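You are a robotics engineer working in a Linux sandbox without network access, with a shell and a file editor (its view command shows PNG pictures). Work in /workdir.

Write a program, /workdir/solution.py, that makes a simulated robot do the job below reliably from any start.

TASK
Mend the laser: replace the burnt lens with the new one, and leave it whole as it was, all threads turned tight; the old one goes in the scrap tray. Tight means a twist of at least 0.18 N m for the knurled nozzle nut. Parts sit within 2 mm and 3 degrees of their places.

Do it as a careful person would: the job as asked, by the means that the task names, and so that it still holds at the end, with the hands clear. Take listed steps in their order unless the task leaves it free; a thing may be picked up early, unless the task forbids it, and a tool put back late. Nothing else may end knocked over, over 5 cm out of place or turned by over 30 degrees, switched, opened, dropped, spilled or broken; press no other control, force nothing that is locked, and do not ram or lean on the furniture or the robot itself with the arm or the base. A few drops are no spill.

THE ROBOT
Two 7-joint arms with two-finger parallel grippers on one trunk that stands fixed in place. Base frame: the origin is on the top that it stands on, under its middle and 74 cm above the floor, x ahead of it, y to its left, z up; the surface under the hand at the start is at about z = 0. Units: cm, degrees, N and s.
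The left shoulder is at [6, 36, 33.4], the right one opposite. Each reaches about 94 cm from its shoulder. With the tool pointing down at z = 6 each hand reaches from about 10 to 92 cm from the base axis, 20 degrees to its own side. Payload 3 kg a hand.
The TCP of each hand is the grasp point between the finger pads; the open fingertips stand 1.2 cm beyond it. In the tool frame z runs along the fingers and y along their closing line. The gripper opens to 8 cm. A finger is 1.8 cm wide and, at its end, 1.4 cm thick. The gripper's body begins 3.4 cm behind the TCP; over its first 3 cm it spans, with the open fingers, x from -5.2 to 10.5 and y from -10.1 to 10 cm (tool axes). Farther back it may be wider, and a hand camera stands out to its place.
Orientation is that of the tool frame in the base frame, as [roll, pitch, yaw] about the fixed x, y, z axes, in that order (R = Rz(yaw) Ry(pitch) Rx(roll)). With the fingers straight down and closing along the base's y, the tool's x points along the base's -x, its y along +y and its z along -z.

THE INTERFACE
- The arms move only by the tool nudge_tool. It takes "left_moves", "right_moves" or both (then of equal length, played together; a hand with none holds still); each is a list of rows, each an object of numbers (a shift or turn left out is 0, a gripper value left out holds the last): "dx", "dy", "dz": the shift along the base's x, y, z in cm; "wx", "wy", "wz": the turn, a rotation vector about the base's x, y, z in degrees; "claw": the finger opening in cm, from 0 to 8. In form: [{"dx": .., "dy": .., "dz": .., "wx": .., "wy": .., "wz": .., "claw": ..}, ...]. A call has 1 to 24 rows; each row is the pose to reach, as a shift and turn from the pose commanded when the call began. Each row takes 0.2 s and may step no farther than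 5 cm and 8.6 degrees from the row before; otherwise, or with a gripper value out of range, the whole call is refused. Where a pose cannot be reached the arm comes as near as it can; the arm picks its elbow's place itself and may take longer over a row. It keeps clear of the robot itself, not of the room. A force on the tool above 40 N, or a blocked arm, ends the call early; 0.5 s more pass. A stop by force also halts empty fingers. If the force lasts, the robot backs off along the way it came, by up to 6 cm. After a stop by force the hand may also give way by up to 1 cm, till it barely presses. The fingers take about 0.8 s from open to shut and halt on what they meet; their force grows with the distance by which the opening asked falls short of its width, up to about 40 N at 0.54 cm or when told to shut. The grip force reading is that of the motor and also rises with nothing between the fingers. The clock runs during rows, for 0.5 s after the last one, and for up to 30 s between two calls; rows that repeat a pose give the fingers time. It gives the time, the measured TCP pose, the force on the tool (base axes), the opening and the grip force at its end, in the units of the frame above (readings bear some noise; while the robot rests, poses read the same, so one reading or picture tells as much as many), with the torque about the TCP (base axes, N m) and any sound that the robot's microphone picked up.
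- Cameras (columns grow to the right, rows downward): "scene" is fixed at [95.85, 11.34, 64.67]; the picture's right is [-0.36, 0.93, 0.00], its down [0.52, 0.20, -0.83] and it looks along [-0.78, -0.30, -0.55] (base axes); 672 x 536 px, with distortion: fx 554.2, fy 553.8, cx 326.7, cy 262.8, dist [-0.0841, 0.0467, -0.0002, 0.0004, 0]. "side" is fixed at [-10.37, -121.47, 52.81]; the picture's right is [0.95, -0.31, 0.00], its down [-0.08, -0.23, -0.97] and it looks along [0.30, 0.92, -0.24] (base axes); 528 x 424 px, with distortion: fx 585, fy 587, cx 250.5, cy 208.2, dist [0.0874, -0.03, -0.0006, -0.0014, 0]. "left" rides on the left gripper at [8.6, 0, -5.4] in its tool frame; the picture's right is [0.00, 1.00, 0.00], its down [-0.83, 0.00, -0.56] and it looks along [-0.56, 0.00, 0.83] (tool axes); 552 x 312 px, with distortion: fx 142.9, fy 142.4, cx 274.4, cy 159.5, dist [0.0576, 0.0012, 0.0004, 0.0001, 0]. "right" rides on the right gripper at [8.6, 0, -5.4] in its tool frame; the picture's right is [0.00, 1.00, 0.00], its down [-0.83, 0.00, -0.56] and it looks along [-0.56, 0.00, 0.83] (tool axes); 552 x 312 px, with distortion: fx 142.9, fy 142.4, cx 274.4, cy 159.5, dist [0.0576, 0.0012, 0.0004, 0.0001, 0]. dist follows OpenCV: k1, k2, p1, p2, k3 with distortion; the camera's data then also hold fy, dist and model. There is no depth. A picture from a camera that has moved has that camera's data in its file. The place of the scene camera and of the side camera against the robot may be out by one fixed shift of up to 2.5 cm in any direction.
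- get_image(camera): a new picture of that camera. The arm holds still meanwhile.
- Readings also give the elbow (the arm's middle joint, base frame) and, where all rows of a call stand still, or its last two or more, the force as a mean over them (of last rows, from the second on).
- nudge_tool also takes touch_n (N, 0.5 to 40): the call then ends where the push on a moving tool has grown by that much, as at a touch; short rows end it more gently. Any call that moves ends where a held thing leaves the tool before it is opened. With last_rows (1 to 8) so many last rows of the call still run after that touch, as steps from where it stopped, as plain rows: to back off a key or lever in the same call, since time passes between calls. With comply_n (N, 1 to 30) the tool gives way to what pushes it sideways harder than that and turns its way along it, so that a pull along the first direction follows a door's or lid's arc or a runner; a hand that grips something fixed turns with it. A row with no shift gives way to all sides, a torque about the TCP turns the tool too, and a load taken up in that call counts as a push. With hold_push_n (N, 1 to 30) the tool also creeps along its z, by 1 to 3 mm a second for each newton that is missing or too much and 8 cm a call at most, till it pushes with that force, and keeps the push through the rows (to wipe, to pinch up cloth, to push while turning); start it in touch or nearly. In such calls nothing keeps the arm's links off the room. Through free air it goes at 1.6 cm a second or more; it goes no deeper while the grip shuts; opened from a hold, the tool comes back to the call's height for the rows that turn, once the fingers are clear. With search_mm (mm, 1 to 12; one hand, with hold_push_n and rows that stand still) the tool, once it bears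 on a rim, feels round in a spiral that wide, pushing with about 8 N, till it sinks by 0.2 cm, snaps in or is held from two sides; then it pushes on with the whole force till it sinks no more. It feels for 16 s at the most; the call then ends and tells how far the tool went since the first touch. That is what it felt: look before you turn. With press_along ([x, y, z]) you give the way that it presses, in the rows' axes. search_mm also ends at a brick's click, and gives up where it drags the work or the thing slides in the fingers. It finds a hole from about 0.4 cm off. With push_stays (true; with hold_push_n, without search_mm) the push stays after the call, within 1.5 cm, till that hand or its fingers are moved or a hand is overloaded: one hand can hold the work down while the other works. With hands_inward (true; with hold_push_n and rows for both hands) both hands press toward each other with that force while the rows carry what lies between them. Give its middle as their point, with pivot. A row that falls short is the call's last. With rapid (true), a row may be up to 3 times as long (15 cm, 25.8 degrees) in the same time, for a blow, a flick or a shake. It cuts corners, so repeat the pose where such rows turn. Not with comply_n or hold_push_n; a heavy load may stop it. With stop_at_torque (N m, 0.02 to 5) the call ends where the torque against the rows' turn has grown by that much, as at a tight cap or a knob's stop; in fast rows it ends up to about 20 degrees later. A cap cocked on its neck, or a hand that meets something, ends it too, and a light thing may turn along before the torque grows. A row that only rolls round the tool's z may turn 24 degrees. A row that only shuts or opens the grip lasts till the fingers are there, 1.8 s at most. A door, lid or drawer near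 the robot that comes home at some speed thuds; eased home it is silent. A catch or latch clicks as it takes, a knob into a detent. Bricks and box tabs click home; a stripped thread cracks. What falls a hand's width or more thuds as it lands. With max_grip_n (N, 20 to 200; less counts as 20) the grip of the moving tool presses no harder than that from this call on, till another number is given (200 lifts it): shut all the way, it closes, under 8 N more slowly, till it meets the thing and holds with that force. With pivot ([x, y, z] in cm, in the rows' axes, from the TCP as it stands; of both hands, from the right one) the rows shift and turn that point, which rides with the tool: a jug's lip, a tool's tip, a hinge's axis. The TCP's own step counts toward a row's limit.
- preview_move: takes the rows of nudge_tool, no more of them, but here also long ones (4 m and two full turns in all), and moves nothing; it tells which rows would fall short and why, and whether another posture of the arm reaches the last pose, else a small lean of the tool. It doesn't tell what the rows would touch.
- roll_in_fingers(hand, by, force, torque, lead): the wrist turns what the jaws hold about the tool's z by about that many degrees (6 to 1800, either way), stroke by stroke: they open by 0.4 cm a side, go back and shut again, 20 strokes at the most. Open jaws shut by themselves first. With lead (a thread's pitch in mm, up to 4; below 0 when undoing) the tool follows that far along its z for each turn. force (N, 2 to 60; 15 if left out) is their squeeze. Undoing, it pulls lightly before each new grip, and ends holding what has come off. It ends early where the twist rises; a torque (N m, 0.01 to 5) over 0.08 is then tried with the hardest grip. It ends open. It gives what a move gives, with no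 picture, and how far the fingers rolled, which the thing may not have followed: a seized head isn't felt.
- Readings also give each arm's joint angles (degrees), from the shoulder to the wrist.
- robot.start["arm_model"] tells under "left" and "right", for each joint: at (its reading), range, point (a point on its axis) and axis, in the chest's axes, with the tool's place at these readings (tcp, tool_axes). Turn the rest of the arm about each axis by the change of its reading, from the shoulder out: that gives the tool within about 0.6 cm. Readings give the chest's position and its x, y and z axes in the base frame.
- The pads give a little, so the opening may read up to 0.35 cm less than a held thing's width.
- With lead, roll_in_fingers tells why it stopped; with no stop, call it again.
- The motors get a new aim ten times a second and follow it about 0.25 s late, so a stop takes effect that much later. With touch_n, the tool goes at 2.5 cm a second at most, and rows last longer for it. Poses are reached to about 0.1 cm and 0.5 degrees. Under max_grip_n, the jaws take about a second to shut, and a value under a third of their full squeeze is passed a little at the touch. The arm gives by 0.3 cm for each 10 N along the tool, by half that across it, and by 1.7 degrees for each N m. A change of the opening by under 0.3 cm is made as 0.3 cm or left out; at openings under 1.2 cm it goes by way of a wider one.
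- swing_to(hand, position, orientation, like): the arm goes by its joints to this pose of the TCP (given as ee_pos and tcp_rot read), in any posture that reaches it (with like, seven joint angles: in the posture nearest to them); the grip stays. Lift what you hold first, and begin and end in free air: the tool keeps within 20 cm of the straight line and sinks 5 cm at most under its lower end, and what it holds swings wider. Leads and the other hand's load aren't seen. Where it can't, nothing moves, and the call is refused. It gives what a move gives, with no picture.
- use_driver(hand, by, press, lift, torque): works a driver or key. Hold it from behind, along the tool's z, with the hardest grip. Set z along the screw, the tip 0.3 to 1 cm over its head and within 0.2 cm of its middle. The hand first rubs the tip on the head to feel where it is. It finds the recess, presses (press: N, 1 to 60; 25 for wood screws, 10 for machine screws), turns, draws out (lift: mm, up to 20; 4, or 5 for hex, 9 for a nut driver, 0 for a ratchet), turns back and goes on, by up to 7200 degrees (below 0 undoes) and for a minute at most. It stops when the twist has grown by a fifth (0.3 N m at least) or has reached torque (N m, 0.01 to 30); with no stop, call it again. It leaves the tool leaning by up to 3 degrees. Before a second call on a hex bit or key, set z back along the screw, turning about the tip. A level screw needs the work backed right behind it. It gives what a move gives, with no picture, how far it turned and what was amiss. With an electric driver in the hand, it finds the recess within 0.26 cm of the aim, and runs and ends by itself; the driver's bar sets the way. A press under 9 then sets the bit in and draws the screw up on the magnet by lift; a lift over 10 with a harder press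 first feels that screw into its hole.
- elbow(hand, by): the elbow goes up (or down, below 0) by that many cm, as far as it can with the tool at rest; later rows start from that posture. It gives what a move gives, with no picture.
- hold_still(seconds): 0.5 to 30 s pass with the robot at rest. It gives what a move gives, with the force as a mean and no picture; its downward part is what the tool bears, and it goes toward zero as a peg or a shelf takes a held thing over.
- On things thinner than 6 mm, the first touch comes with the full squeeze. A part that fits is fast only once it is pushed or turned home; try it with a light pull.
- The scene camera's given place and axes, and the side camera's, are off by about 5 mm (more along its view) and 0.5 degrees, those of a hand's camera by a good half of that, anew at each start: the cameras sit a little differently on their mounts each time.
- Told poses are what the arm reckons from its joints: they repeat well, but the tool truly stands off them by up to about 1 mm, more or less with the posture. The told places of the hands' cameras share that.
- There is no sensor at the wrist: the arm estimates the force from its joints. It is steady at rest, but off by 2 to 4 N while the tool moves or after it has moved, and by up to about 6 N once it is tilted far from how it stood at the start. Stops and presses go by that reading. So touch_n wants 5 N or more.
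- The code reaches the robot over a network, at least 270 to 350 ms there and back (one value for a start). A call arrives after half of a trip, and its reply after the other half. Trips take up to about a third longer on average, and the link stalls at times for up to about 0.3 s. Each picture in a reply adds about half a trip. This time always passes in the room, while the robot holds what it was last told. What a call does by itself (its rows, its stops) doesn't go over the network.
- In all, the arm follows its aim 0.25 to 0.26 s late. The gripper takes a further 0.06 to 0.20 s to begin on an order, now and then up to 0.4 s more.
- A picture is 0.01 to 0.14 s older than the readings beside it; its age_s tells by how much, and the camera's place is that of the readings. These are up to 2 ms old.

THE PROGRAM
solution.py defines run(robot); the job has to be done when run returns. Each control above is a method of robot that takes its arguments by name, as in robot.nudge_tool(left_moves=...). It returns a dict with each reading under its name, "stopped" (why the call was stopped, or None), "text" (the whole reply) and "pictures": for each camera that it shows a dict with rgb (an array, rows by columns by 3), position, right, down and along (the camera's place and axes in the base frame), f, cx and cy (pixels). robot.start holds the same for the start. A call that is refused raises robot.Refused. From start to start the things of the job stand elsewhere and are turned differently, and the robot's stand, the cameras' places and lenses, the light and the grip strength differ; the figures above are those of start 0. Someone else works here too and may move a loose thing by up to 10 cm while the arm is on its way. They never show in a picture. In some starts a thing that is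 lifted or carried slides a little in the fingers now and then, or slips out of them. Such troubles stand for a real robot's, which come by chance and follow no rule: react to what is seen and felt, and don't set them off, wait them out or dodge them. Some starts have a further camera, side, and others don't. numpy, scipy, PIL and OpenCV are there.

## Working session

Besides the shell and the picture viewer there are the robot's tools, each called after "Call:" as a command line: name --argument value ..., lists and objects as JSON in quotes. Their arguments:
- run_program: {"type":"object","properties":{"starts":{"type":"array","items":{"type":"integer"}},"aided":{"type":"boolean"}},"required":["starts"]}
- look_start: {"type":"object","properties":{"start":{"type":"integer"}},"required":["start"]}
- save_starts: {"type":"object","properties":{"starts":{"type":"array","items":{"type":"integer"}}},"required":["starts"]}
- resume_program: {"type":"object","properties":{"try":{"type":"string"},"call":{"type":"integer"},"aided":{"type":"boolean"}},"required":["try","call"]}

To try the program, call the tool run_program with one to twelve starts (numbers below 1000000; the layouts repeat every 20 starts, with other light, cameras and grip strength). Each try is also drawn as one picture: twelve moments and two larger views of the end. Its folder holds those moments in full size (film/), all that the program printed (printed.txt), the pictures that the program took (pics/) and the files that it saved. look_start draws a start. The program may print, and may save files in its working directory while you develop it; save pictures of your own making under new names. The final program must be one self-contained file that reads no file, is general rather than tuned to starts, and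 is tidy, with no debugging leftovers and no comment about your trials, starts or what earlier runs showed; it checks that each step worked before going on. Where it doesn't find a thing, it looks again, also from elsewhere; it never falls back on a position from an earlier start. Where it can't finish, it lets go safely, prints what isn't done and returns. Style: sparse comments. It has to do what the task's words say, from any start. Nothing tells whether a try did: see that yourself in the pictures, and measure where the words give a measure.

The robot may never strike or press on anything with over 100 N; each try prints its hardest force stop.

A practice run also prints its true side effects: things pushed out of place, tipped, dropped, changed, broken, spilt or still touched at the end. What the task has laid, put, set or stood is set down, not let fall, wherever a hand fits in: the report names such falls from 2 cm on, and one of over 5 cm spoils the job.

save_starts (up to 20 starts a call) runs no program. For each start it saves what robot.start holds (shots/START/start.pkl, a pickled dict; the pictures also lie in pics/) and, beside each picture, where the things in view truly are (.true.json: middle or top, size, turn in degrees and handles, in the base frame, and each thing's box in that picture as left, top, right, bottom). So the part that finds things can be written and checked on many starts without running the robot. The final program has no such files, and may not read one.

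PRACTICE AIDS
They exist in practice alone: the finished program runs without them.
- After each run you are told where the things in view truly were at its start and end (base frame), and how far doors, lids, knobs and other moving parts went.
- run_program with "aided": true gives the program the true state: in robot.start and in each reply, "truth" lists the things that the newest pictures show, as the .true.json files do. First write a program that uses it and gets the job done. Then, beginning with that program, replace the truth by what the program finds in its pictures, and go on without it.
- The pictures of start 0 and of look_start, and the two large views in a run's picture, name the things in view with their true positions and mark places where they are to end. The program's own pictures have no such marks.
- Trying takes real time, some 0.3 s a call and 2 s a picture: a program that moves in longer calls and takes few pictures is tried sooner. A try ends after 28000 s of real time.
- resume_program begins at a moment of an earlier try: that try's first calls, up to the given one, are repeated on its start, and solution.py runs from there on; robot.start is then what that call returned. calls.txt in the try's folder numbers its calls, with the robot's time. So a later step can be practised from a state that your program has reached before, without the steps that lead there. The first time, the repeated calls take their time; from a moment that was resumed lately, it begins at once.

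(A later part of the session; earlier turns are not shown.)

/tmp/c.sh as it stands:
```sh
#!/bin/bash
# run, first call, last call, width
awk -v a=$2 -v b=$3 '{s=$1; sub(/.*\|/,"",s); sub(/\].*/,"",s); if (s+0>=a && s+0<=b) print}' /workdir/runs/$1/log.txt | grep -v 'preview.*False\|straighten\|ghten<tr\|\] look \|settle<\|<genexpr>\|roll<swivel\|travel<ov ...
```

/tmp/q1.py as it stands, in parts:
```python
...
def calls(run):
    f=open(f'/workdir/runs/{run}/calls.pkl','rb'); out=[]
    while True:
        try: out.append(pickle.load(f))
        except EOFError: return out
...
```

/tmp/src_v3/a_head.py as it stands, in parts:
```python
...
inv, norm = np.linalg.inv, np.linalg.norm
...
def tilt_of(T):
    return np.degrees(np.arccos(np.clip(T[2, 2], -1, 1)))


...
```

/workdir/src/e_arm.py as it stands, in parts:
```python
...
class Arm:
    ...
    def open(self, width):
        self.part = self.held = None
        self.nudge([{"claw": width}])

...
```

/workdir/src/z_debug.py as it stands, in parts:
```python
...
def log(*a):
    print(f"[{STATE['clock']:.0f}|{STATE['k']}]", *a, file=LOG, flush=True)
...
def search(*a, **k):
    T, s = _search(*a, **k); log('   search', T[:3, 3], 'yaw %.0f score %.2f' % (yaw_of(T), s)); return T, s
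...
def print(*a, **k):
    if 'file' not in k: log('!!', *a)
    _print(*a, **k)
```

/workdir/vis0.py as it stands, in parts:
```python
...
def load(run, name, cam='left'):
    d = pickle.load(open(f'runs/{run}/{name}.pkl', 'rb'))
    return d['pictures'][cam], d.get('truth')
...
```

```bash
cd /workdir; /tmp/c.sh 026_start109 150 290 170 | grep -v 'move<sidestep\|move<travel\|open<\|move<descend' | head -60
```

```text
[151] lying [33.33 16.67 1.1 ] -> [33.28 16.64 1.28] tilt 90 support 0.60
[151] -> examine nozzle nut True [33.31 17.45 1.28] [([33.1, 16.5, 1.3], 178.0, 90), ([31.9, -26.1, 0.8], -42.0, 0)]
[151] == take nozzle nut
[152] -> plan_pick nozzle nut True cpu 0.8
[159] l close<grip<pick_up [33.27 16.33 1.5 ] yaw -23.1 tilt 11.9 F [-1.4, -1.5, 1.9] w 1.58 
[160] l move<pick_up<take [33.2 16.36 4.52] yaw -23.1 tilt 11.9 F [-1.0, -1.2, -1.5] w 1.58 
[161] -> plan_spot nozzle nut True cpu 0.3
[165] l move<set_down<park [36.07 11.98 3. ] yaw -3.1 tilt 12.1 F [0.2, -0.8, 1.4] w 1.58 
[166] l lower<set_down<park [36.06 12. 1.52] yaw -3.1 tilt 12.1 F [0.0, -1.4, 0.7] w 1.58 row 13: touch 
[168] l move<set_down<park [35.96 11.98 6.03] yaw -3.1 tilt 12.1 F [0.6, -1.1, -0.8] w 4.07 
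[175] lying [36.25 12. 1.1 ] -> [36.07 12.01 1.28] tilt 90 support 0.62
[175] -> examine nozzle nut True [36.12 12.82 1.28] [([35.9, 11.9, 1.3], 177.0, 90), ([31.9, -26.1, 0.8], -42.0, 0)]
[175] == take nozzle nut
[176] -> plan_pick nozzle nut True cpu 0.6
[188] l close<grip<pick_up [36.09 11.72 1.31] yaw -3.5 tilt 0.3 F [-0.5, 0.1, 1.1] w 1.58 
[189] l move<pick_up<take [36.02 11.73 4.32] yaw -3.4 tilt 0.3 F [-0.6, -0.2, -0.7] w 1.58 
[190] -> plan_spot nozzle nut True cpu 0.3
[192] l move<set_down<park [36.06 12. 2.79] yaw -3.5 tilt 0.3 F [-0.8, -0.4, 1.5] w 1.58 
[193] l lower<set_down<park [36.04 11.96 1.32] yaw -3.5 tilt 0.1 F [-1.1, 0.2, 1.5] w 1.58 row 13: touch 
[195] l move<set_down<park [36.05 12.01 5.85] yaw -3.5 tilt 0.1 F [0.2, -1.1, -1.4] w 4.07 
[203] lying [36. 12. 1.1] -> [36.01 11.98 1.28] tilt 90 support 0.63
[203] -> examine nozzle nut True [36.06 12.79 1.28] [([35.9, 11.9, 1.3], 176.0, 90), ([31.9, -26.1, 0.8], -42.0, 0)]
[203] == take nozzle nut
[204] -> plan_pick nozzle nut True cpu 0.6
[212] l close<grip<pick_up [35.91 11.7 1.31] yaw 25.9 tilt 0.2 F [-1.2, -0.6, 1.8] w 1.6 
[213] l move<pick_up<take [35.94 11.73 4.32] yaw 25.9 tilt 0.2 F [-2.1, -0.8, 0.3] w 1.6 
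[214] -> plan_spot nozzle nut True cpu 0.3
[216] l move<set_down<park [35.94 12.03 2.83] yaw 5.8 tilt 0.1 F [-0.1, -0.3, 2.4] w 1.6 
[217] l lower<set_down<park [35.95 12. 1.31] yaw 5.8 tilt 0.1 F [-1.7, 0.1, 3.5] w 1.6 row 14: touch 
[219] l move<set_down<park [35.99 12.08 5.77] yaw 5.8 tilt 0.5 F [-0.4, -2.3, -0.9] w 4.09 
[227] lying [36. 12. 1.1] -> [35.98 12.01 1.28] tilt 90 support 0.70
[227] -> examine nozzle nut True [35.9 12.81 1.28] [([35.9, 11.9, 1.3], -174.0, 90), ([31.9, -26.1, 0.8], -42.0, 0)]
[227] == take nozzle nut
[228] -> plan_pick nozzle nut True cpu 0.5
[237] l close<grip<pick_up [36.03 11.68 1.5 ] yaw 5.6 tilt 12.5 F [-1.4, -1.0, 1.7] w 1.58 
[238] l move<pick_up<take [36.01 11.78 4.44] yaw 5.7 tilt 12.5 F [-0.2, -0.7, -2.3] w 1.58 
[239] -> plan_spot nozzle nut True cpu 0.3
[241] l move<set_down<park [35.97 11.95 3.03] yaw 5.7 tilt 12.0 F [-0.3, -1.0, 2.2] w 1.58 
[242] l lower<set_down<park [36.06 11.93 1.52] yaw 5.6 tilt 12.6 F [-1.2, -0.8, 2.7] w 1.58 row 13: touch 
[244] l move<set_down<park [36.01 12.04 6. ] yaw 5.6 tilt 12.6 F [-1.6, -2.4, -0.9] w 4.07 
[252] lying [36.17 11.83 1.1 ] -> [36.1 11.95 1.28] tilt 90 support 0.70
[252] -> examine nozzle nut True [36.03 12.75 1.28] [([36.0, 11.8, 1.3], -175.0, 90), ([31.9, -26.1, 0.8], -42.0, 0)]
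[252] == take nozzle nut
[253] -> plan_pick nozzle nut True cpu 0.5
[261] l close<grip<pick_up [36.13 11.76 1.35] yaw 25.0 tilt 0.2 F [-1.6, -1.6, 0.7] w 3.65 row 1: passed its limit at 40 N 
[261] !! Trying again: the fingers missed the nozzle nut.
[261] == recover nozzle nut
[263] l recover<persist<run [36.16 11.79 5.37] yaw 25.1 tilt 0.3 F [-1.4, -1.8, -1.6] w 3.65 
[263] == hunt nozzle nut
[278] lying [36.25 11.75 1.1 ] -> [36.16 11.77 1.28] tilt 90 support 0.66
[278] -> examine nozzle nut True [35.81 12.5 1.28] [([36.0, 11.7, 1.3], -156.0, 90), ([31.9, -26.1, 0.8], -42.0, 0)]
[278] == take nozzle nut
[279] -> plan_pick nozzle nut True cpu 0.6
[288] l close<grip<pick_up [36.32 11.53 1.39] yaw -3.8 tilt 0.1 F [-1.2, -1.6, 0.3] w 3.82 row 1: passed its limit at 40 N 
[288] !! Trying again: the fingers missed the nozzle nut.
[288] == recover nozzle nut
[290] l recover<persist<run [36.27 11.5 5.38] yaw -3.8 tilt 0.2 F [-1.7, -0.6, -1.9] w 3.89 
[290] == hunt nozzle nut
```

```bash
cd /workdir; /tmp/c.sh 026_start109 253 262 260; grep 'search' runs/026_start109/log.txt | head -3| cut -c1-100; grep 'fit calibrate' runs/026_start109/log.txt | tail -1 | cut -c1-100; grep -n 'passed its limit' runs/026_start10[89]/log.txt | cut -c1-330 | sed -e 's/ q1.*stopped//'
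```

```text
[253] -> plan_pick nozzle nut True cpu 0.5
[254] l move<travel<pick_up [36.17 11.98 9.33] yaw 156.3 tilt 0.4 F [-0.7, -0.6, -0.1] w 4.07 
[255] l move<travel<pick_up [36.2 11.86 9.3 ] yaw -89.4 tilt 0.2 F [-1.0, -1.5, 0.9] w 4.07 
[256] l move<travel<pick_up [36.14 11.7 9.4 ] yaw 25.1 tilt 0.1 F [-0.2, -1.3, 0.7] w 4.07 
[257] l move<travel<pick_up [36.13 11.55 5.37] yaw 25.1 tilt 0.1 F [-1.6, -1.6, 1.7] w 4.07 
[258] l move<descend_onto<pick_up [36.15 11.65 1.82] yaw 25.1 tilt 0.1 F [-2.6, -0.6, 1.6] w 4.07 
[259] l move<descend_onto<pick_up [36.08 11.69 1.35] yaw 25.1 tilt 0.3 F [-1.6, -0.6, 2.9] w 4.07 
[261] l close<grip<pick_up [36.13 11.76 1.35] yaw 25.0 tilt 0.2 F [-1.6, -1.6, 0.7] w 3.65 row 1: passed its limit at 40 N 
[261] !! Trying again: the fingers missed the nozzle nut.
[261] == recover nozzle nut
[262] l open<recover<persist [36.14 11.75 1.37] yaw 25.0 tilt 0.3 F [-1.6, -1.6, 0.8] w 3.65 
[14|8]    search [26.2 -6.   0. ] yaw -0 score 0.92
[31|20]    search [26.27 23.    0.  ] yaw 1 score 0.90
[31|20]    fit calibrate<survey<persist at [26.13 -5.9   0.  ] d [-0.01  0.01  0.  ] [ 0.   -0.    0
runs/026_start108/log.txt:113:[211|95]    r settle<descend_onto<pick_up [ 33.58 -16.93   1.58] yaw 89.9 tilt 22.0 F [0.8, 0.2, 0.3] Tz 0.16 w 4.12 g 0.0 in row 2 (right hand): the force on the tool passed its limit at 40 N (the readings are from after the 
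runs/026_start108/log.txt:264:[431|222]    r close<grip<pick_up [ 33.95 -14.13   1.66] yaw 80.4 tilt 21.6 F [-0.3, 0.8, -0.7] Tz -0.04 w 2.81 g 0.1 in row 1 (right hand): the force on the tool passed its limit at 40 N (the readings are from after the 
runs/026_start109/log.txt:105:[197|86]    l stroke<unscrew<take_out [ 26.19 -11.38  11.96] yaw 19.8 tilt 0.4 F [-1.2, -1.2, 0.7] Tz -0.02 w 2.46 g 38.3 in row 12 (left hand): the force on the tool passed its limit at 40 N (the readings are from after the 
runs/026_start109/log.txt:312:[575|261]    l close<grip<pick_up [36.13 11.76  1.35] yaw 25.0 tilt 0.2 F [-1.6, -1.6, 0.7] Tz 0.08 w 3.65 g 0.0 in row 1 (left hand): the force on the tool passed its limit at 40 N (the readings are from after the  
runs/026_start109/log.txt:346:[624|288]    l close<grip<pick_up [36.32 11.53  1.39] yaw -3.8 tilt 0.1 F [-1.2, -1.6, 0.3] Tz -0.02 w 3.82 g 3.0 in row 1 (left hand): the force on the tool passed its limit at 40 N (the readings are from after the  
runs/026_start109/log.txt:409:[716|339]    l close<grip<pick_up [36.52 11.94  1.4 ] yaw -4.6 tilt 0.1 F [-0.7, 0.9, 1.5] Tz 0.14 w 3.22 g 0.1 in row 1 (left hand): the force on the tool passed its limit at 40 N (the readings are from after the  
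```

```bash
cd /workdir; /tmp/c.sh 026_start118 76 140 170 | grep -v 'move<sidestep\|open<\|move<descend' | head -40;  /tmp/c.sh 026_start118 300 330 170 | grep -v 'move<sidestep\|open<' | head -30
```

```text
[76] lying [ 15.17 -11.67 1.1 ] -> [ 15.31 -11.7 0.81] tilt 180 support 0.79
[76] -> examine nozzle nut True [ 15.31 -11.7 1.62] [([31.0, -5.5, 10.6], -90.0, 0), ([15.2, -11.7, 0.8], 124.0, 180)]
[76] == take nozzle nut
[77] -> plan_pick nozzle nut True cpu 0.5
[79] l move<travel<pick_up [ 15.73 -11.45 9.46] yaw 115.7 tilt 0.1 F [0.2, -0.8, -0.1] w 4.06 
[80] l move<travel<pick_up [ 15.57 -11.5 9.39] yaw -167.2 tilt 11.1 F [-1.5, -0.6, -0.4] w 4.06 
[81] l move<travel<pick_up [ 15.25 -11.51 9.49] yaw -89.9 tilt 22.0 F [-0.1, -1.1, -0.2] w 4.06 
[83] l move<travel<pick_up [ 15.31 -11.54 4.37] yaw -90.0 tilt 22.0 F [-0.9, -0.3, -0.3] w 4.06 
[89] l close<grip<pick_up [ 15.28 -11.57 1.59] yaw -90.1 tilt 22.0 F [0.2, -0.7, 0.0] w 2.46 
[90] l move<pick_up<take [ 15.27 -11.53 4.58] yaw -90.1 tilt 22.0 F [-1.4, -1.0, -1.7] w 2.44 
[90] -> plan_spot nozzle nut False cpu 0.2
[92] -> plan_spot nozzle nut True cpu 0.3
[93] l move<travel<park [13.99 -9.84 4.62] yaw -90.1 tilt 22.1 F [-1.2, -0.9, -1.1] w 2.44 
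[95] l move<set_down<park [14.01 -9.96 3.04] yaw -90.1 tilt 22.1 F [-1.1, -0.7, -0.4] w 2.44 
[96] l lower<set_down<park [13.99 -9.87 1.66] yaw -90.1 tilt 22.1 F [-0.3, -1.1, 0.5] w 2.44 row 12: touch 
[98] l move<set_down<park [13.95 -9.83 6.16] yaw -90.1 tilt 22.1 F [-1.3, -2.0, -0.8] w 4.12 
[101] l move<travel<close_views [17.08 -9.92 9.68] yaw -34.0 tilt 8.6 F [-0.1, 0.7, -0.5] w 4.12 ['left hand out of reach, approached as far as the arm can: row 10 (row 1
[102] l move<travel<close_views [17.21 -9.83 9.78] yaw -31.0 tilt 8.4 F [0.4, 0.2, 0.0] w 4.12 ['left hand out of reach, approached as far as the arm can: row 1 (row 1: j
[105] l move<travel<travel [21.93 -5.66 10.3 ] yaw -22.1 tilt 6.3 F [0.0, -0.1, 0.6] w 4.12 ['left hand out of reach, approached as far as the arm can: row 2 (row 2: join
[106] l move<travel<travel [21.72 -5.86 10.33] yaw -21.1 tilt 6.3 F [0.8, 0.3, 0.1] w 4.12 ['left hand out of reach, approached as far as the arm can: row 1 (row 1: joint
[110] l move<travel<travel [20.94 -2.83 10.85] yaw -12.0 tilt 4.0 F [0.4, 0.9, -0.8] w 4.12 ['left hand out of reach, approached as far as the arm can: row 2 (row 2: join
[111] l move<travel<travel [20.87 -3.15 10.86] yaw -11.1 tilt 4.1 F [0.3, 0.5, -0.9] w 4.12 ['left hand out of reach, approached as far as the arm can: row 1 (row 1: join
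[111] !! Trying again: the left hand fell short.
[111] == recover nozzle nut
[113] l recover<persist<run [20.87 -3.08 11.47] yaw -11.2 tilt 4.3 F [0.3, 0.3, 0.1] w 4.12 ['left hand out of reach, approached as far as the arm can: row 1 (row 1: join
[113] == take nozzle nut
[114] -> plan_pick nozzle nut True cpu 0.6
[115] l move<travel<pick_up [13.98 -9.8 4.44] yaw -90.2 tilt 21.9 F [-1.6, -0.5, -0.2] w 4.12 
[120] l close<grip<pick_up [14.02 -9.83 1.61] yaw -89.7 tilt 21.9 F [-1.0, -0.6, -1.5] w 2.44 
[121] l move<pick_up<take [14. -9.84 4.53] yaw -89.7 tilt 21.9 F [-0.5, -2.4, -1.4] w 2.44 
[121] -> plan_spot nozzle nut False cpu 0.2
[122] -> plan_spot nozzle nut True cpu 0.3
[123] l move<travel<park [17.91 0.21 4.58] yaw -70.1 tilt 21.8 F [-0.2, -1.1, -1.5] w 2.44 
[125] l move<set_down<park [17.94 0.18 3.04] yaw -69.6 tilt 21.8 F [-1.3, -1.0, -0.9] w 2.44 
[126] l lower<set_down<park [17.96 0.17 1.61] yaw -69.6 tilt 21.8 F [-0.8, 1.4, 1.4] w 2.44 row 11: touch 
[128] l move<set_down<park [17.94 0.16 6.15] yaw -69.6 tilt 21.8 F [0.2, -2.2, -0.4] w 4.14 
[130] l move<travel<close_views [17.98 0.01 7.57] yaw 3.3 tilt 0.3 F [-0.8, -0.4, -1.0] w 4.14 
[137] lying [18.25 0.25 1.1 ] -> [18.01 -0.04 0.81] tilt 180 support 0.78
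[137] -> examine nozzle nut True [18.01 -0.04 1.62] [([31.0, -5.5, 10.6], -90.0, 0), ([17.9, 0.0, 0.8], 151.0, 180)]
[137] == take nozzle nut
[301] l close<grip<pick_up [20. 4.18 1.52] yaw -90.0 tilt 12.2 F [-0.8, -3.0, 0.6] w 2.44 
[302] l move<pick_up<take [19.98 4.24 4.54] yaw -90.0 tilt 12.2 F [-0.7, -1.1, -0.9] w 2.44 
[302] -> plan_spot nozzle nut False cpu 0.2
[303] -> plan_spot nozzle nut True cpu 0.4
[304] l move<travel<park [19.96 4.12 4.52] yaw -90.0 tilt 12.2 F [-0.7, -0.8, -0.6] w 2.44 
[305] l move<set_down<park [20.02 4.11 2.98] yaw -90.0 tilt 12.2 F [0.2, -1.3, -0.1] w 0.0 row 5: the held thing left the tool 
[305] !! Trying again: the nozzle nut slipped.
[305] == recover nozzle nut
[307] l recover<persist<run [20.02 4.12 7.05] yaw -90.0 tilt 12.2 F [0.2, -1.6, -0.3] w 3.19 
[307] == hunt nozzle nut
[316] l move<travel<withdraw [30.93 4.38 17.2 ] yaw -69.6 tilt 9.4 F [-0.2, 0.3, 0.7] w 3.19 ['left hand out of reach, approached as far as the arm can: row 5 (row 5: joi
[317] l move<travel<withdraw [31.02 4.39 17.19] yaw -69.6 tilt 9.4 F [-0.3, 0.5, 0.5] w 3.19 ['left hand out of reach, approached as far as the arm can: row 1 (row 1: joi
[325] !! Trying again: the left hand fell short.
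[325] == recover nozzle nut
[327] l recover<persist<run [30.99 4.4 18.04] yaw -69.1 tilt 10.3 F [0.0, -1.0, -0.2] w 3.19 ['left hand out of reach, approached as far as the arm can: row 1 (row 1: joi
[327] == hunt nozzle nut
```

```bash
cd /workdir; cat > /tmp/j.py <<'E'
import pickle,sys,numpy as np
np.set_printoptions(precision=1,suppress=True,linewidth=200)
f=open(f'/workdir/runs/{sys.argv[1]}/calls.pkl','rb'); C=[]
while True:
    try: C.append(pickle.load(f))
    except EOFError: break
L=[l for l in open(f'/workdir/runs/{sys.argv[1]}/log.txt') if l.split()[1] in ('l','r')]
for c,l in zip(C,L):
    k=int(l.split('|')[1].split(']')[0])
    if int(sys.argv[2])<=k<=int(sys.argv[3]):
        T=c[4]; print(k,l.split()[2][:22],T[:3,3],l.split('yaw ')[1].split(' F')[0],np.round(c[5]).astype(int), l.split('(row ')[1][:60] if '(row ' in l else '')
E
python3 /tmp/j.py 026_start118 97 112; python3 /tmp/j.py 026_start118 308 320; python3 -c "
import pickle
d=pickle.load(open('/workdir/shots/0/start.pkl','rb')); print(d['arm_model']['left']['range'])"
```

```text
97 open<set_down<park [14.  -9.9  1.6] -90.1 tilt 22.1 [ 41  42  45 145  48 -29 -66] 
98 move<set_down<park [13.9 -9.8  6.2] -90.1 tilt 22.1 [ 43  30  46 148  55 -21 -66] 
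101 move<travel<close_view [17.1 -9.9  9.7] -34.0 tilt 8.6 [  77   31    6  111  163  -33 -119] 10: joint 5, 6 at its end (1 is at the shoulder); short by 0
102 move<travel<close_view [17.2 -9.8  9.8] -31.0 tilt 8.4 [  77   31    5  111  164  -33 -117] 1: joint 5, 6 at its end (1 is at the shoulder); short by 0.
104 move<sidestep<travel [22.9 -4.1  9.7] -31.0 tilt 8.4 [  57   26   18  122  153  -29 -114] 
105 move<travel<travel [21.9 -5.7 10.3] -22.1 tilt 6.3 [  65   28   10  116  163  -33 -115] 2: joint 5, 6 at its end (1 is at the shoulder); short by 0.
106 move<travel<travel [21.7 -5.9 10.3] -21.1 tilt 6.3 [  66   28   10  116  163  -33 -114] 1: joint 5, 6 at its end (1 is at the shoulder); short by 1.
109 move<sidestep<travel [21.8  2.2 10.3] -21.1 tilt 6.4 [  51   19   22  133  154  -26 -106] 
110 move<travel<travel [20.9 -2.8 10.8] -12.0 tilt 4.0 [  60   25   14  121  163  -33 -105] 2: joint 5, 6 at its end (1 is at the shoulder); short by 1.
111 move<travel<travel [20.9 -3.1 10.9] -11.1 tilt 4.1 [  60   25   14  121  163  -33 -104] 1: joint 5, 6 at its end (1 is at the shoulder); short by 2.
112 open<recover<persist [20.9 -3.1 10.9] -11.2 tilt 4.1 [  60   25   14  121  163  -33 -104] 
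316 move<travel<withdraw [30.9  4.4 17.2] -69.6 tilt 9.4 [   9   16   47  128  164  -33 -183] 5: joint 5, 6 at its end (1 is at the shoulder); short by 3.
317 move<travel<withdraw [31.   4.4 17.2] -69.6 tilt 9.4 [   9   16   47  128  164  -33 -183] 1: joint 5, 6 at its end (1 is at the shoulder); short by 3.
[[-164.0, 164.0], [-99.0, 99.0], [-164.0, 164.0], [6.0, 174.0], [-164.0, 164.0], [-33.0, 179.0], [-209.0, 119.0]]
```

```bash
cd /workdir; python3 - <<'E'
import glob,re
for f in sorted(glob.glob('runs/0[12]*_start*/log.txt')):
    L=open(f).read().split('\n')
    for i,l in enumerate(L):
        if 'slipped' in l and not any('INJECT' in x for x in L[i-3:i]):
            prev=[x for x in L[i-3:i] if x.split()[1:2] in (['l'],['r'])]
            p=prev[-1] if prev else ''
            m=re.search(r'[lr] (\S+) \[([^\]]*)\]',p)
            nx=[x for x in L[i:i+200] if '-> examine' in x and 'True' in x]
            t=''
            if nx:
                t=nx[0].split('True')[1][:90]
            print(f[5:17],l.split('the ')[-1][:12],m and m.group(1)[:24],m and m.group(2),'|',re.sub(r' +',' ',t))
E
```

```text
010_start1/l burnt lens s roll<overviews<hunt  38.98 -21.71  36.   | 
010_start13/ pressure rin move<travel<park 14.15 10.05  5.01 | 
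010_start13/ burnt lens s move<take_out<transfer 25.98  3.89  9.85 | 
012_start0/l new lens sli move<travel<park  8.23 -7.96  4.96 | 
012_start11/ nozzle nut s move<travel<park 31.63  4.71 14.67 | 
012_start13/ new lens sli move<pick_up<transfer 14.04 -0.65  4.92 | 
012_start13/ nozzle nut s move<pick_up<transfer  32.09 -12.05   5.06 | 
012_start18/ nozzle nut s move<travel<park  32.65 -23.    13.71 | 
016_start1/l nozzle nut s move<drop<run  28.83 -15.51  14.62 | 
016_start10/ gas nozzle s move<take_out<run 31.06 -0.87 15.52 | 
016_start8/l nozzle nut s move<take_out<run 31.1   9.53 13.93 | 
017_start1/l gas nozzle s move<travel<install 41.86 16.05 13.82 |  [41.28 16.23 -0. ] [([41.5, 16.2, 3.0], -87.0, 0)]
020_start0/l nozzle nut s move<travel<park 17.97 -9.98 13.5  |  [17.61 -9.98 -0. ] [([31.0, -5.5, 10.6], -90.0, 0), ([17.5, -10.1, 0.8], -27.0, 0)]
020_start0/l nozzle nut s move<take_out<transfer 31.11 -5.36 14.56 |  [31.12 -5.36 10.37] [([31.0, -5.5, 11.2], 30.0, 0), ([17.8, -10.2, 0.8], -28.0, 0)]
020_start13/ pressure rin move<travel<park 25.94  3.96 14.07 |  [11.91 7.96 -0. ] [([11.9, 8.0, 1.0], -114.0, 0)]
020_start13/ new lens sli move<pick_up<transfer 11.97  8.05  4.8  |  [11.91 7.96 -0. ] [([11.9, 8.0, 1.0], -114.0, 0)]
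020_start13/ gas nozzle s move<travel<install 38.05 20.02 15.91 |  [37.8 19.33 0. ] [([37.8, 19.4, 3.0], -90.0, 0)]
020_start9/l nozzle nut s move<travel<park 33.71  7.5  11.33 | 
022_start18/ new lens sli move<travel<install  21.79 -19.8   13.39 |  [ 21.71 -19.83 -0. ] [([21.8, -19.8, 1.0], 43.0, 0)]
024_start0/l nozzle nut s move<travel<park 18.21 -9.93 10.83 |  [18.19 -9.9 -0. ] [([31.0, -5.5, 10.6], -90.0, 0), ([18.1, -10.0, 0.8], -5.0, 0)]
024_start0/l new lens sli move<travel<park  32.19 -26.22  11.8  |  [ 32.18 -23.83 -0. ] [([32.1, -24.0, 1.0], 126.0, 0)]
024_start0/l new lens sli move<travel<install  32.17 -21.74  15.04 |  [ 32.29 -23.75 -0. ] [([32.2, -23.9, 1.0], 155.0, 0)]
024_start2/l nozzle nut s move<travel<install  35.91 -19.88  11.36 |  [ 35.89 -19.94 -0. ] [([26.0, -0.5, 10.6], 81.0, 0), ([36.0, -19.9, 0.8], -19.0, 0)]
026_start100 nozzle nut s move<take_out<take  31.1  -16.35  14.63 |  [ 31.05 -16.43 10.78] [([31.0, -5.5, 10.6], -90.0, 0), ([30.8, -16.2, 11.4], 33.0, 33)]
026_start100 nozzle nut s move<pick_up<take 22.38  1.63  4.51 |  [21.68 4.19 0.52] [([31.0, -5.5, 10.6], -90.0, 0), ([22.0, 4.6, 1.1], -52.0, 44)]
026_start107 pressure rin move<take_out<take 31.   -0.86 11.68 |  [ 21.34 -18.91 0. ] [([21.3, -19.0, 1.0], -142.0, 0)]
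026_start118 nozzle nut s move<set_down<park 20.02  4.11  2.98 | 
```

```bash
cd /workdir; cat > /tmp/w1.py <<'E'
exec(open('/workdir/dev.py').read())
for s in (0,1,2,3):
    d=pickle.load(open(f'/workdir/shots/{s}/start.pkl','rb')); m=d['arm_model']['left']; P=np.array(m['point'])
    print(s,d['chest position'],P[1], norm(P[3]-P[1]),norm(P[5]-P[3]),norm(P[6]-P[5]),norm(P[6]-m['tcp']))
def posture(base,T):
    axis=T[:3,2]; wrist=flange=T[:3,3]-20.7*axis
    for _ in range(4):
        out=np.r_[wrist[:2]-base,0]; r=norm(out); out/=r; h=wrist[2]-33.4; d=np.hypot(r,h)
        pitch=np.arctan2(h,r)-np.arccos(np.clip((39.3**2+d*d-32.7**2)/(2*39.3*d),-1,1))-0.21
        fore=out*np.cos(pitch)+(0,0,np.sin(pitch)); side=np.cross((0,0,1),out)
        wrist=flange-8.8*np.cross(axis,side)/max(norm(np.cross(axis,side)),.1)*-1
    return wrist,np.degrees(np.arctan2(np.cross(fore,axis)@side,fore@axis)),np.degrees(np.arcsin(axis@side))
rows=[]
for f in sorted(glob.glob('/workdir/runs/02[246]_start*/calls.pkl')):
    F=open(f,'rb'); prev=None
    while True:
        try: c=pickle.load(F)
        except EOFError: break
        base=np.array([6,36 if c[0]=='left' else -36]); w,b,l=posture(base,c[4]); q=c[5]
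        rows.append((f[14:26],b,l,q[2],q[4],q[5],180-tilt_of(c[4])))
A=np.array([r[1:] for r in rows]); print(len(A))
ok=(abs(A[:,2])<10)&(abs(A[:,3])<15); print('err',np.percentile((A[:,0]-A[:,4])[ok],[1,50,99]))
for lo,hi in ((-60,-30),(-30,-20),(-20,-10),(-10,0),(0,10),(10,20),(20,200)):
    for l0,l1 in ((0,5),(5,12),(12,90)):
        k=(A[:,0]>=lo)&(A[:,0]<hi)&(abs(A[:,1])>=l0)&(abs(A[:,1])<l1)
        if k.any(): print(lo,hi,'lat',l0,'n',k.sum(),'|q5| 50/95/max',np.percentile(abs(A[k,3]),[50,95,100]).round(),'q6 min',A[k,4].min())
print({r[0] for r in rows if abs(r[4])>90})
E
python3 /tmp/w1.py
```

```text
0 [0.0, 0.01, 33.41] [ 6. 36.  0.] 32.66043784152319 39.27546817034776 13.856370376112208 10.000004999998751
1 [-0.01, -0.01, 33.39] [ 6. 36.  0.] 32.66706598395393 39.27132541689929 13.85524449441438 10.000009999995001
2 [0.01, -0.01, 33.4] [ 6. 36.  0.] 32.667061392173 39.26736813182162 13.862561090938426 10.0
3 [-0.01, -0.01, 33.4] [ 6. 36.  0.] 32.66557821315888 39.28358690343843 13.850722002841586 10.00002499996875
12626
err [ 3.838 16.876 37.899]
-10 0 lat 0 n 108 |q5| 50/95/max [151. 158. 165.] q6 min 1.6
-10 0 lat 5 n 59 |q5| 50/95/max [150. 152. 153.] q6 min 3.9
-10 0 lat 12 n 10 |q5| 50/95/max [143. 144. 144.] q6 min -2.8
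0 10 lat 0 n 21 |q5| 50/95/max [ 55. 152. 155.] q6 min -29.3
0 10 lat 5 n 34 |q5| 50/95/max [136. 150. 152.] q6 min -22.2
0 10 lat 12 n 215 |q5| 50/95/max [110. 142. 165.] q6 min -26.2
10 20 lat 0 n 226 |q5| 50/95/max [ 14. 123. 146.] q6 min -26.5
10 20 lat 5 n 83 |q5| 50/95/max [ 82.  95. 139.] q6 min -12.1
10 20 lat 12 n 40 |q5| 50/95/max [ 94.  99. 165.] q6 min -12.0
20 200 lat 0 n 11379 |q5| 50/95/max [  5.  30. 165.] q6 min -33.1
20 200 lat 5 n 158 |q5| 50/95/max [ 15.  35. 164.] q6 min -32.8
20 200 lat 12 n 293 |q5| 50/95/max [13. 34. 76.] q6 min 5.9
{'024_start15/', '026_start118', '026_start108', '026_start100', '026_start109'}
```

```bash
cd /workdir; sed -i 's/,\.1)\*-1/,.1)/' /tmp/w1.py; cat >> /tmp/w1.py <<'E'
last=None
for i,r in enumerate(rows):
    if abs(r[4])>90 and abs(rows[i-1][4])<=90 and rows[i-1][0]==r[0]:
        print(r[0],[tuple(np.round(x[1:6]).astype(int).tolist()) for x in rows[i-3:i+1]])
E
python3 /tmp/w1.py | tail -n +5 | head -50
```

```text
12626
err [-0.49   0.024  0.315]
-60 -30 lat 0 n 88 |q5| 50/95/max [151. 157. 159.] q6 min 4.9
-60 -30 lat 5 n 39 |q5| 50/95/max [151. 152. 152.] q6 min 7.1
-30 -20 lat 0 n 33 |q5| 50/95/max [146. 158. 165.] q6 min -29.3
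-30 -20 lat 5 n 28 |q5| 50/95/max [147. 152. 153.] q6 min -22.2
-30 -20 lat 12 n 91 |q5| 50/95/max [123. 143. 150.] q6 min -26.2
-20 -10 lat 0 n 8 |q5| 50/95/max [ 51. 134. 139.] q6 min -22.8
-20 -10 lat 5 n 26 |q5| 50/95/max [136. 139. 147.] q6 min -19.5
-20 -10 lat 12 n 159 |q5| 50/95/max [102. 111. 165.] q6 min -23.8
-10 0 lat 0 n 91 |q5| 50/95/max [ 22. 140. 146.] q6 min -22.1
-10 0 lat 5 n 92 |q5| 50/95/max [ 79.  95. 139.] q6 min -12.1
-10 0 lat 12 n 13 |q5| 50/95/max [ 84. 165. 165.] q6 min -12.0
0 10 lat 0 n 785 |q5| 50/95/max [  9.  36. 152.] q6 min -33.1
0 10 lat 5 n 9 |q5| 50/95/max [39. 46. 51.] q6 min 1.6
0 10 lat 12 n 17 |q5| 50/95/max [19. 76. 76.] q6 min 5.9
10 20 lat 0 n 1169 |q5| 50/95/max [  6. 153. 164.] q6 min -33.1
10 20 lat 5 n 48 |q5| 50/95/max [ 26.  35. 164.] q6 min -32.8
10 20 lat 12 n 48 |q5| 50/95/max [12. 62. 73.] q6 min 11.7
20 200 lat 0 n 9560 |q5| 50/95/max [  4.  27. 165.] q6 min -33.0
20 200 lat 5 n 92 |q5| 50/95/max [13. 28. 29.] q6 min 21.9
20 200 lat 12 n 230 |q5| 50/95/max [13. 26. 65.] q6 min 21.9
{'026_start109', '024_start15/', '026_start100', '026_start118', '026_start108'}
024_start15/ [(67, 0, -5, -1, 67), (74, 11, 8, -13, 75), (26, 23, 20, -47, 37), (-29, -7, 34, -149, 6)]
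026_start100 [(46, 10, 2, -14, 48), (51, 10, 3, -14, 52), (2, -8, -2, 39, 5), (-28, -7, -40, 127, 16)]
026_start100 [(12, 0, 20, -4, 12), (13, 0, 21, -3, 13), (4, -10, 26, 51, 10), (-10, 19, -46, 165, -12)]
026_start108 [(13, 0, 6, 1, 12), (13, 0, 6, 1, 12), (15, 10, 9, 32, 18), (-15, 21, 13, 102, 15)]
026_start108 [(13, 0, 20, -8, 12), (13, 0, 6, -2, 13), (18, 10, 9, 28, 20), (-10, 19, 18, 93, 13)]
026_start108 [(13, 0, 18, -9, 13), (13, 0, 10, -6, 13), (18, 10, 8, 28, 20), (-11, 20, 17, 94, 14)]
026_start108 [(12, 0, 21, -9, 12), (12, 0, 6, -1, 12), (17, 10, 9, 29, 20), (-11, 19, 19, 95, 13)]
026_start108 [(12, 0, 17, -5, 12), (17, 10, 21, 26, 19), (17, 10, 4, 31, 20), (-11, 19, 13, 94, 14)]
026_start108 [(13, 0, 17, -6, 12), (17, 10, 20, 24, 19), (18, 10, 4, 30, 20), (-11, 20, 12, 95, 14)]
026_start108 [(13, 0, 17, -5, 13), (17, 10, 20, 26, 19), (18, 10, 5, 30, 20), (-11, 20, 13, 95, 14)]
026_start108 [(13, 1, 18, -5, 13), (13, 1, 11, -1, 13), (17, 10, 8, 30, 20), (-11, 20, 16, 94, 14)]
026_start108 [(-20, 20, 13, 110, 13), (-11, 20, 16, 95, 14), (-7, 20, 16, 87, 15), (-5, -2, 47, 112, -19)]
026_start108 [(13, 0, 2, 0, 13), (12, 0, 18, -9, 12), (17, 10, 18, 26, 19), (-11, 19, 28, 93, 12)]
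026_start108 [(12, 0, 1, -1, 12), (13, 0, 18, -6, 12), (17, 10, 17, 27, 19), (-11, 20, 26, 94, 12)]
026_start108 [(12, 0, 20, -11, 12), (12, 0, 7, -4, 12), (17, 10, 12, 28, 19), (-10, 19, 17, 93, 14)]
026_start108 [(12, 0, 17, -7, 12), (17, 10, 21, 25, 19), (17, 10, 5, 30, 20), (-10, 20, 13, 93, 15)]
026_start109 [(11, 8, 14, -30, 13), (-4, 8, 5, -74, 8), (-9, 8, -1, -88, 6), (-10, 8, -1, -91, 5)]
026_start109 [(-5, 8, -12, -70, 3), (-5, 8, 6, -78, 8), (-7, 8, 5, -84, 8), (-9, 8, 23, -94, 15)]
026_start118 [(-23, -5, 45, 48, -29), (-23, -4, 45, 48, -29), (-17, -4, 46, 55, -21), (14, 6, 6, 163, -33)]
```

```bash
cd /workdir; python3 /tmp/j.py 026_start109 82 88;  python3 /tmp/j.py 026_start109 260 261; python3 /tmp/j.py 026_start108 94 95; python3 /tmp/j.py 026_start108 221 222
```

```text
82 stroke<unscrew<take_ou [ 26.1 -11.4  12. ] 41.4 tilt 0.3 [ 99  18 -30 134  17  31  97] 
83 regrip<unscrew<take_ou [ 26.2 -11.5  11.8] 117.1 tilt 0.3 [  53   16   14  134   -7   31 -170] 
84 stroke<unscrew<take_ou [ 26.1 -11.4  11.9] 42.6 tilt 0.3 [ 99  18 -31 134  17  32  98] 
85 regrip<unscrew<take_ou [ 26.1 -11.4  11.9] 117.3 tilt 0.2 [  53   16   14  134   -8   30 -170] 
86 stroke<unscrew<take_ou [ 26.2 -11.4  12. ] 19.8 tilt 0.4 [ 94  17 -26 134  14  31  77] 
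87 regrip<unscrew<take_ou [ 26.1 -11.4  11.9] 115.1 tilt 0.2 [  49   16   17  134   -9   30 -171] 
88 stroke<unscrew<take_ou [ 26.2 -11.3  11.9] 40.4 tilt 0.4 [ 98  18 -30 134  16  32  96] 
260 settle<descend_onto<pi [36.2 11.7  1.4] 25.1 tilt 0.4 [ 39  22   0 155  -3   3  67] 
261 close<grip<pick_up [36.1 11.8  1.4] 25.0 tilt 0.2 [ 38  22   0 155  -3   3  67] 
94 move<descend_onto<pick [ 33.6 -17.    1.7] 90.0 tilt 21.7 [  25   19   12  154  110   14 -163] 
95 settle<descend_onto<pi [ 33.6 -16.9   1.6] 89.9 tilt 22.0 [  25   19   12  153  110   15 -163] 
221 settle<descend_onto<pi [ 34.1 -14.1   1.7] 80.0 tilt 22.1 [  36   20    5  150  122   14 -160] 
222 close<grip<pick_up [ 34.  -14.1   1.7] 80.4 tilt 21.6 [  36   20    6  150  121   14 -159] 
```

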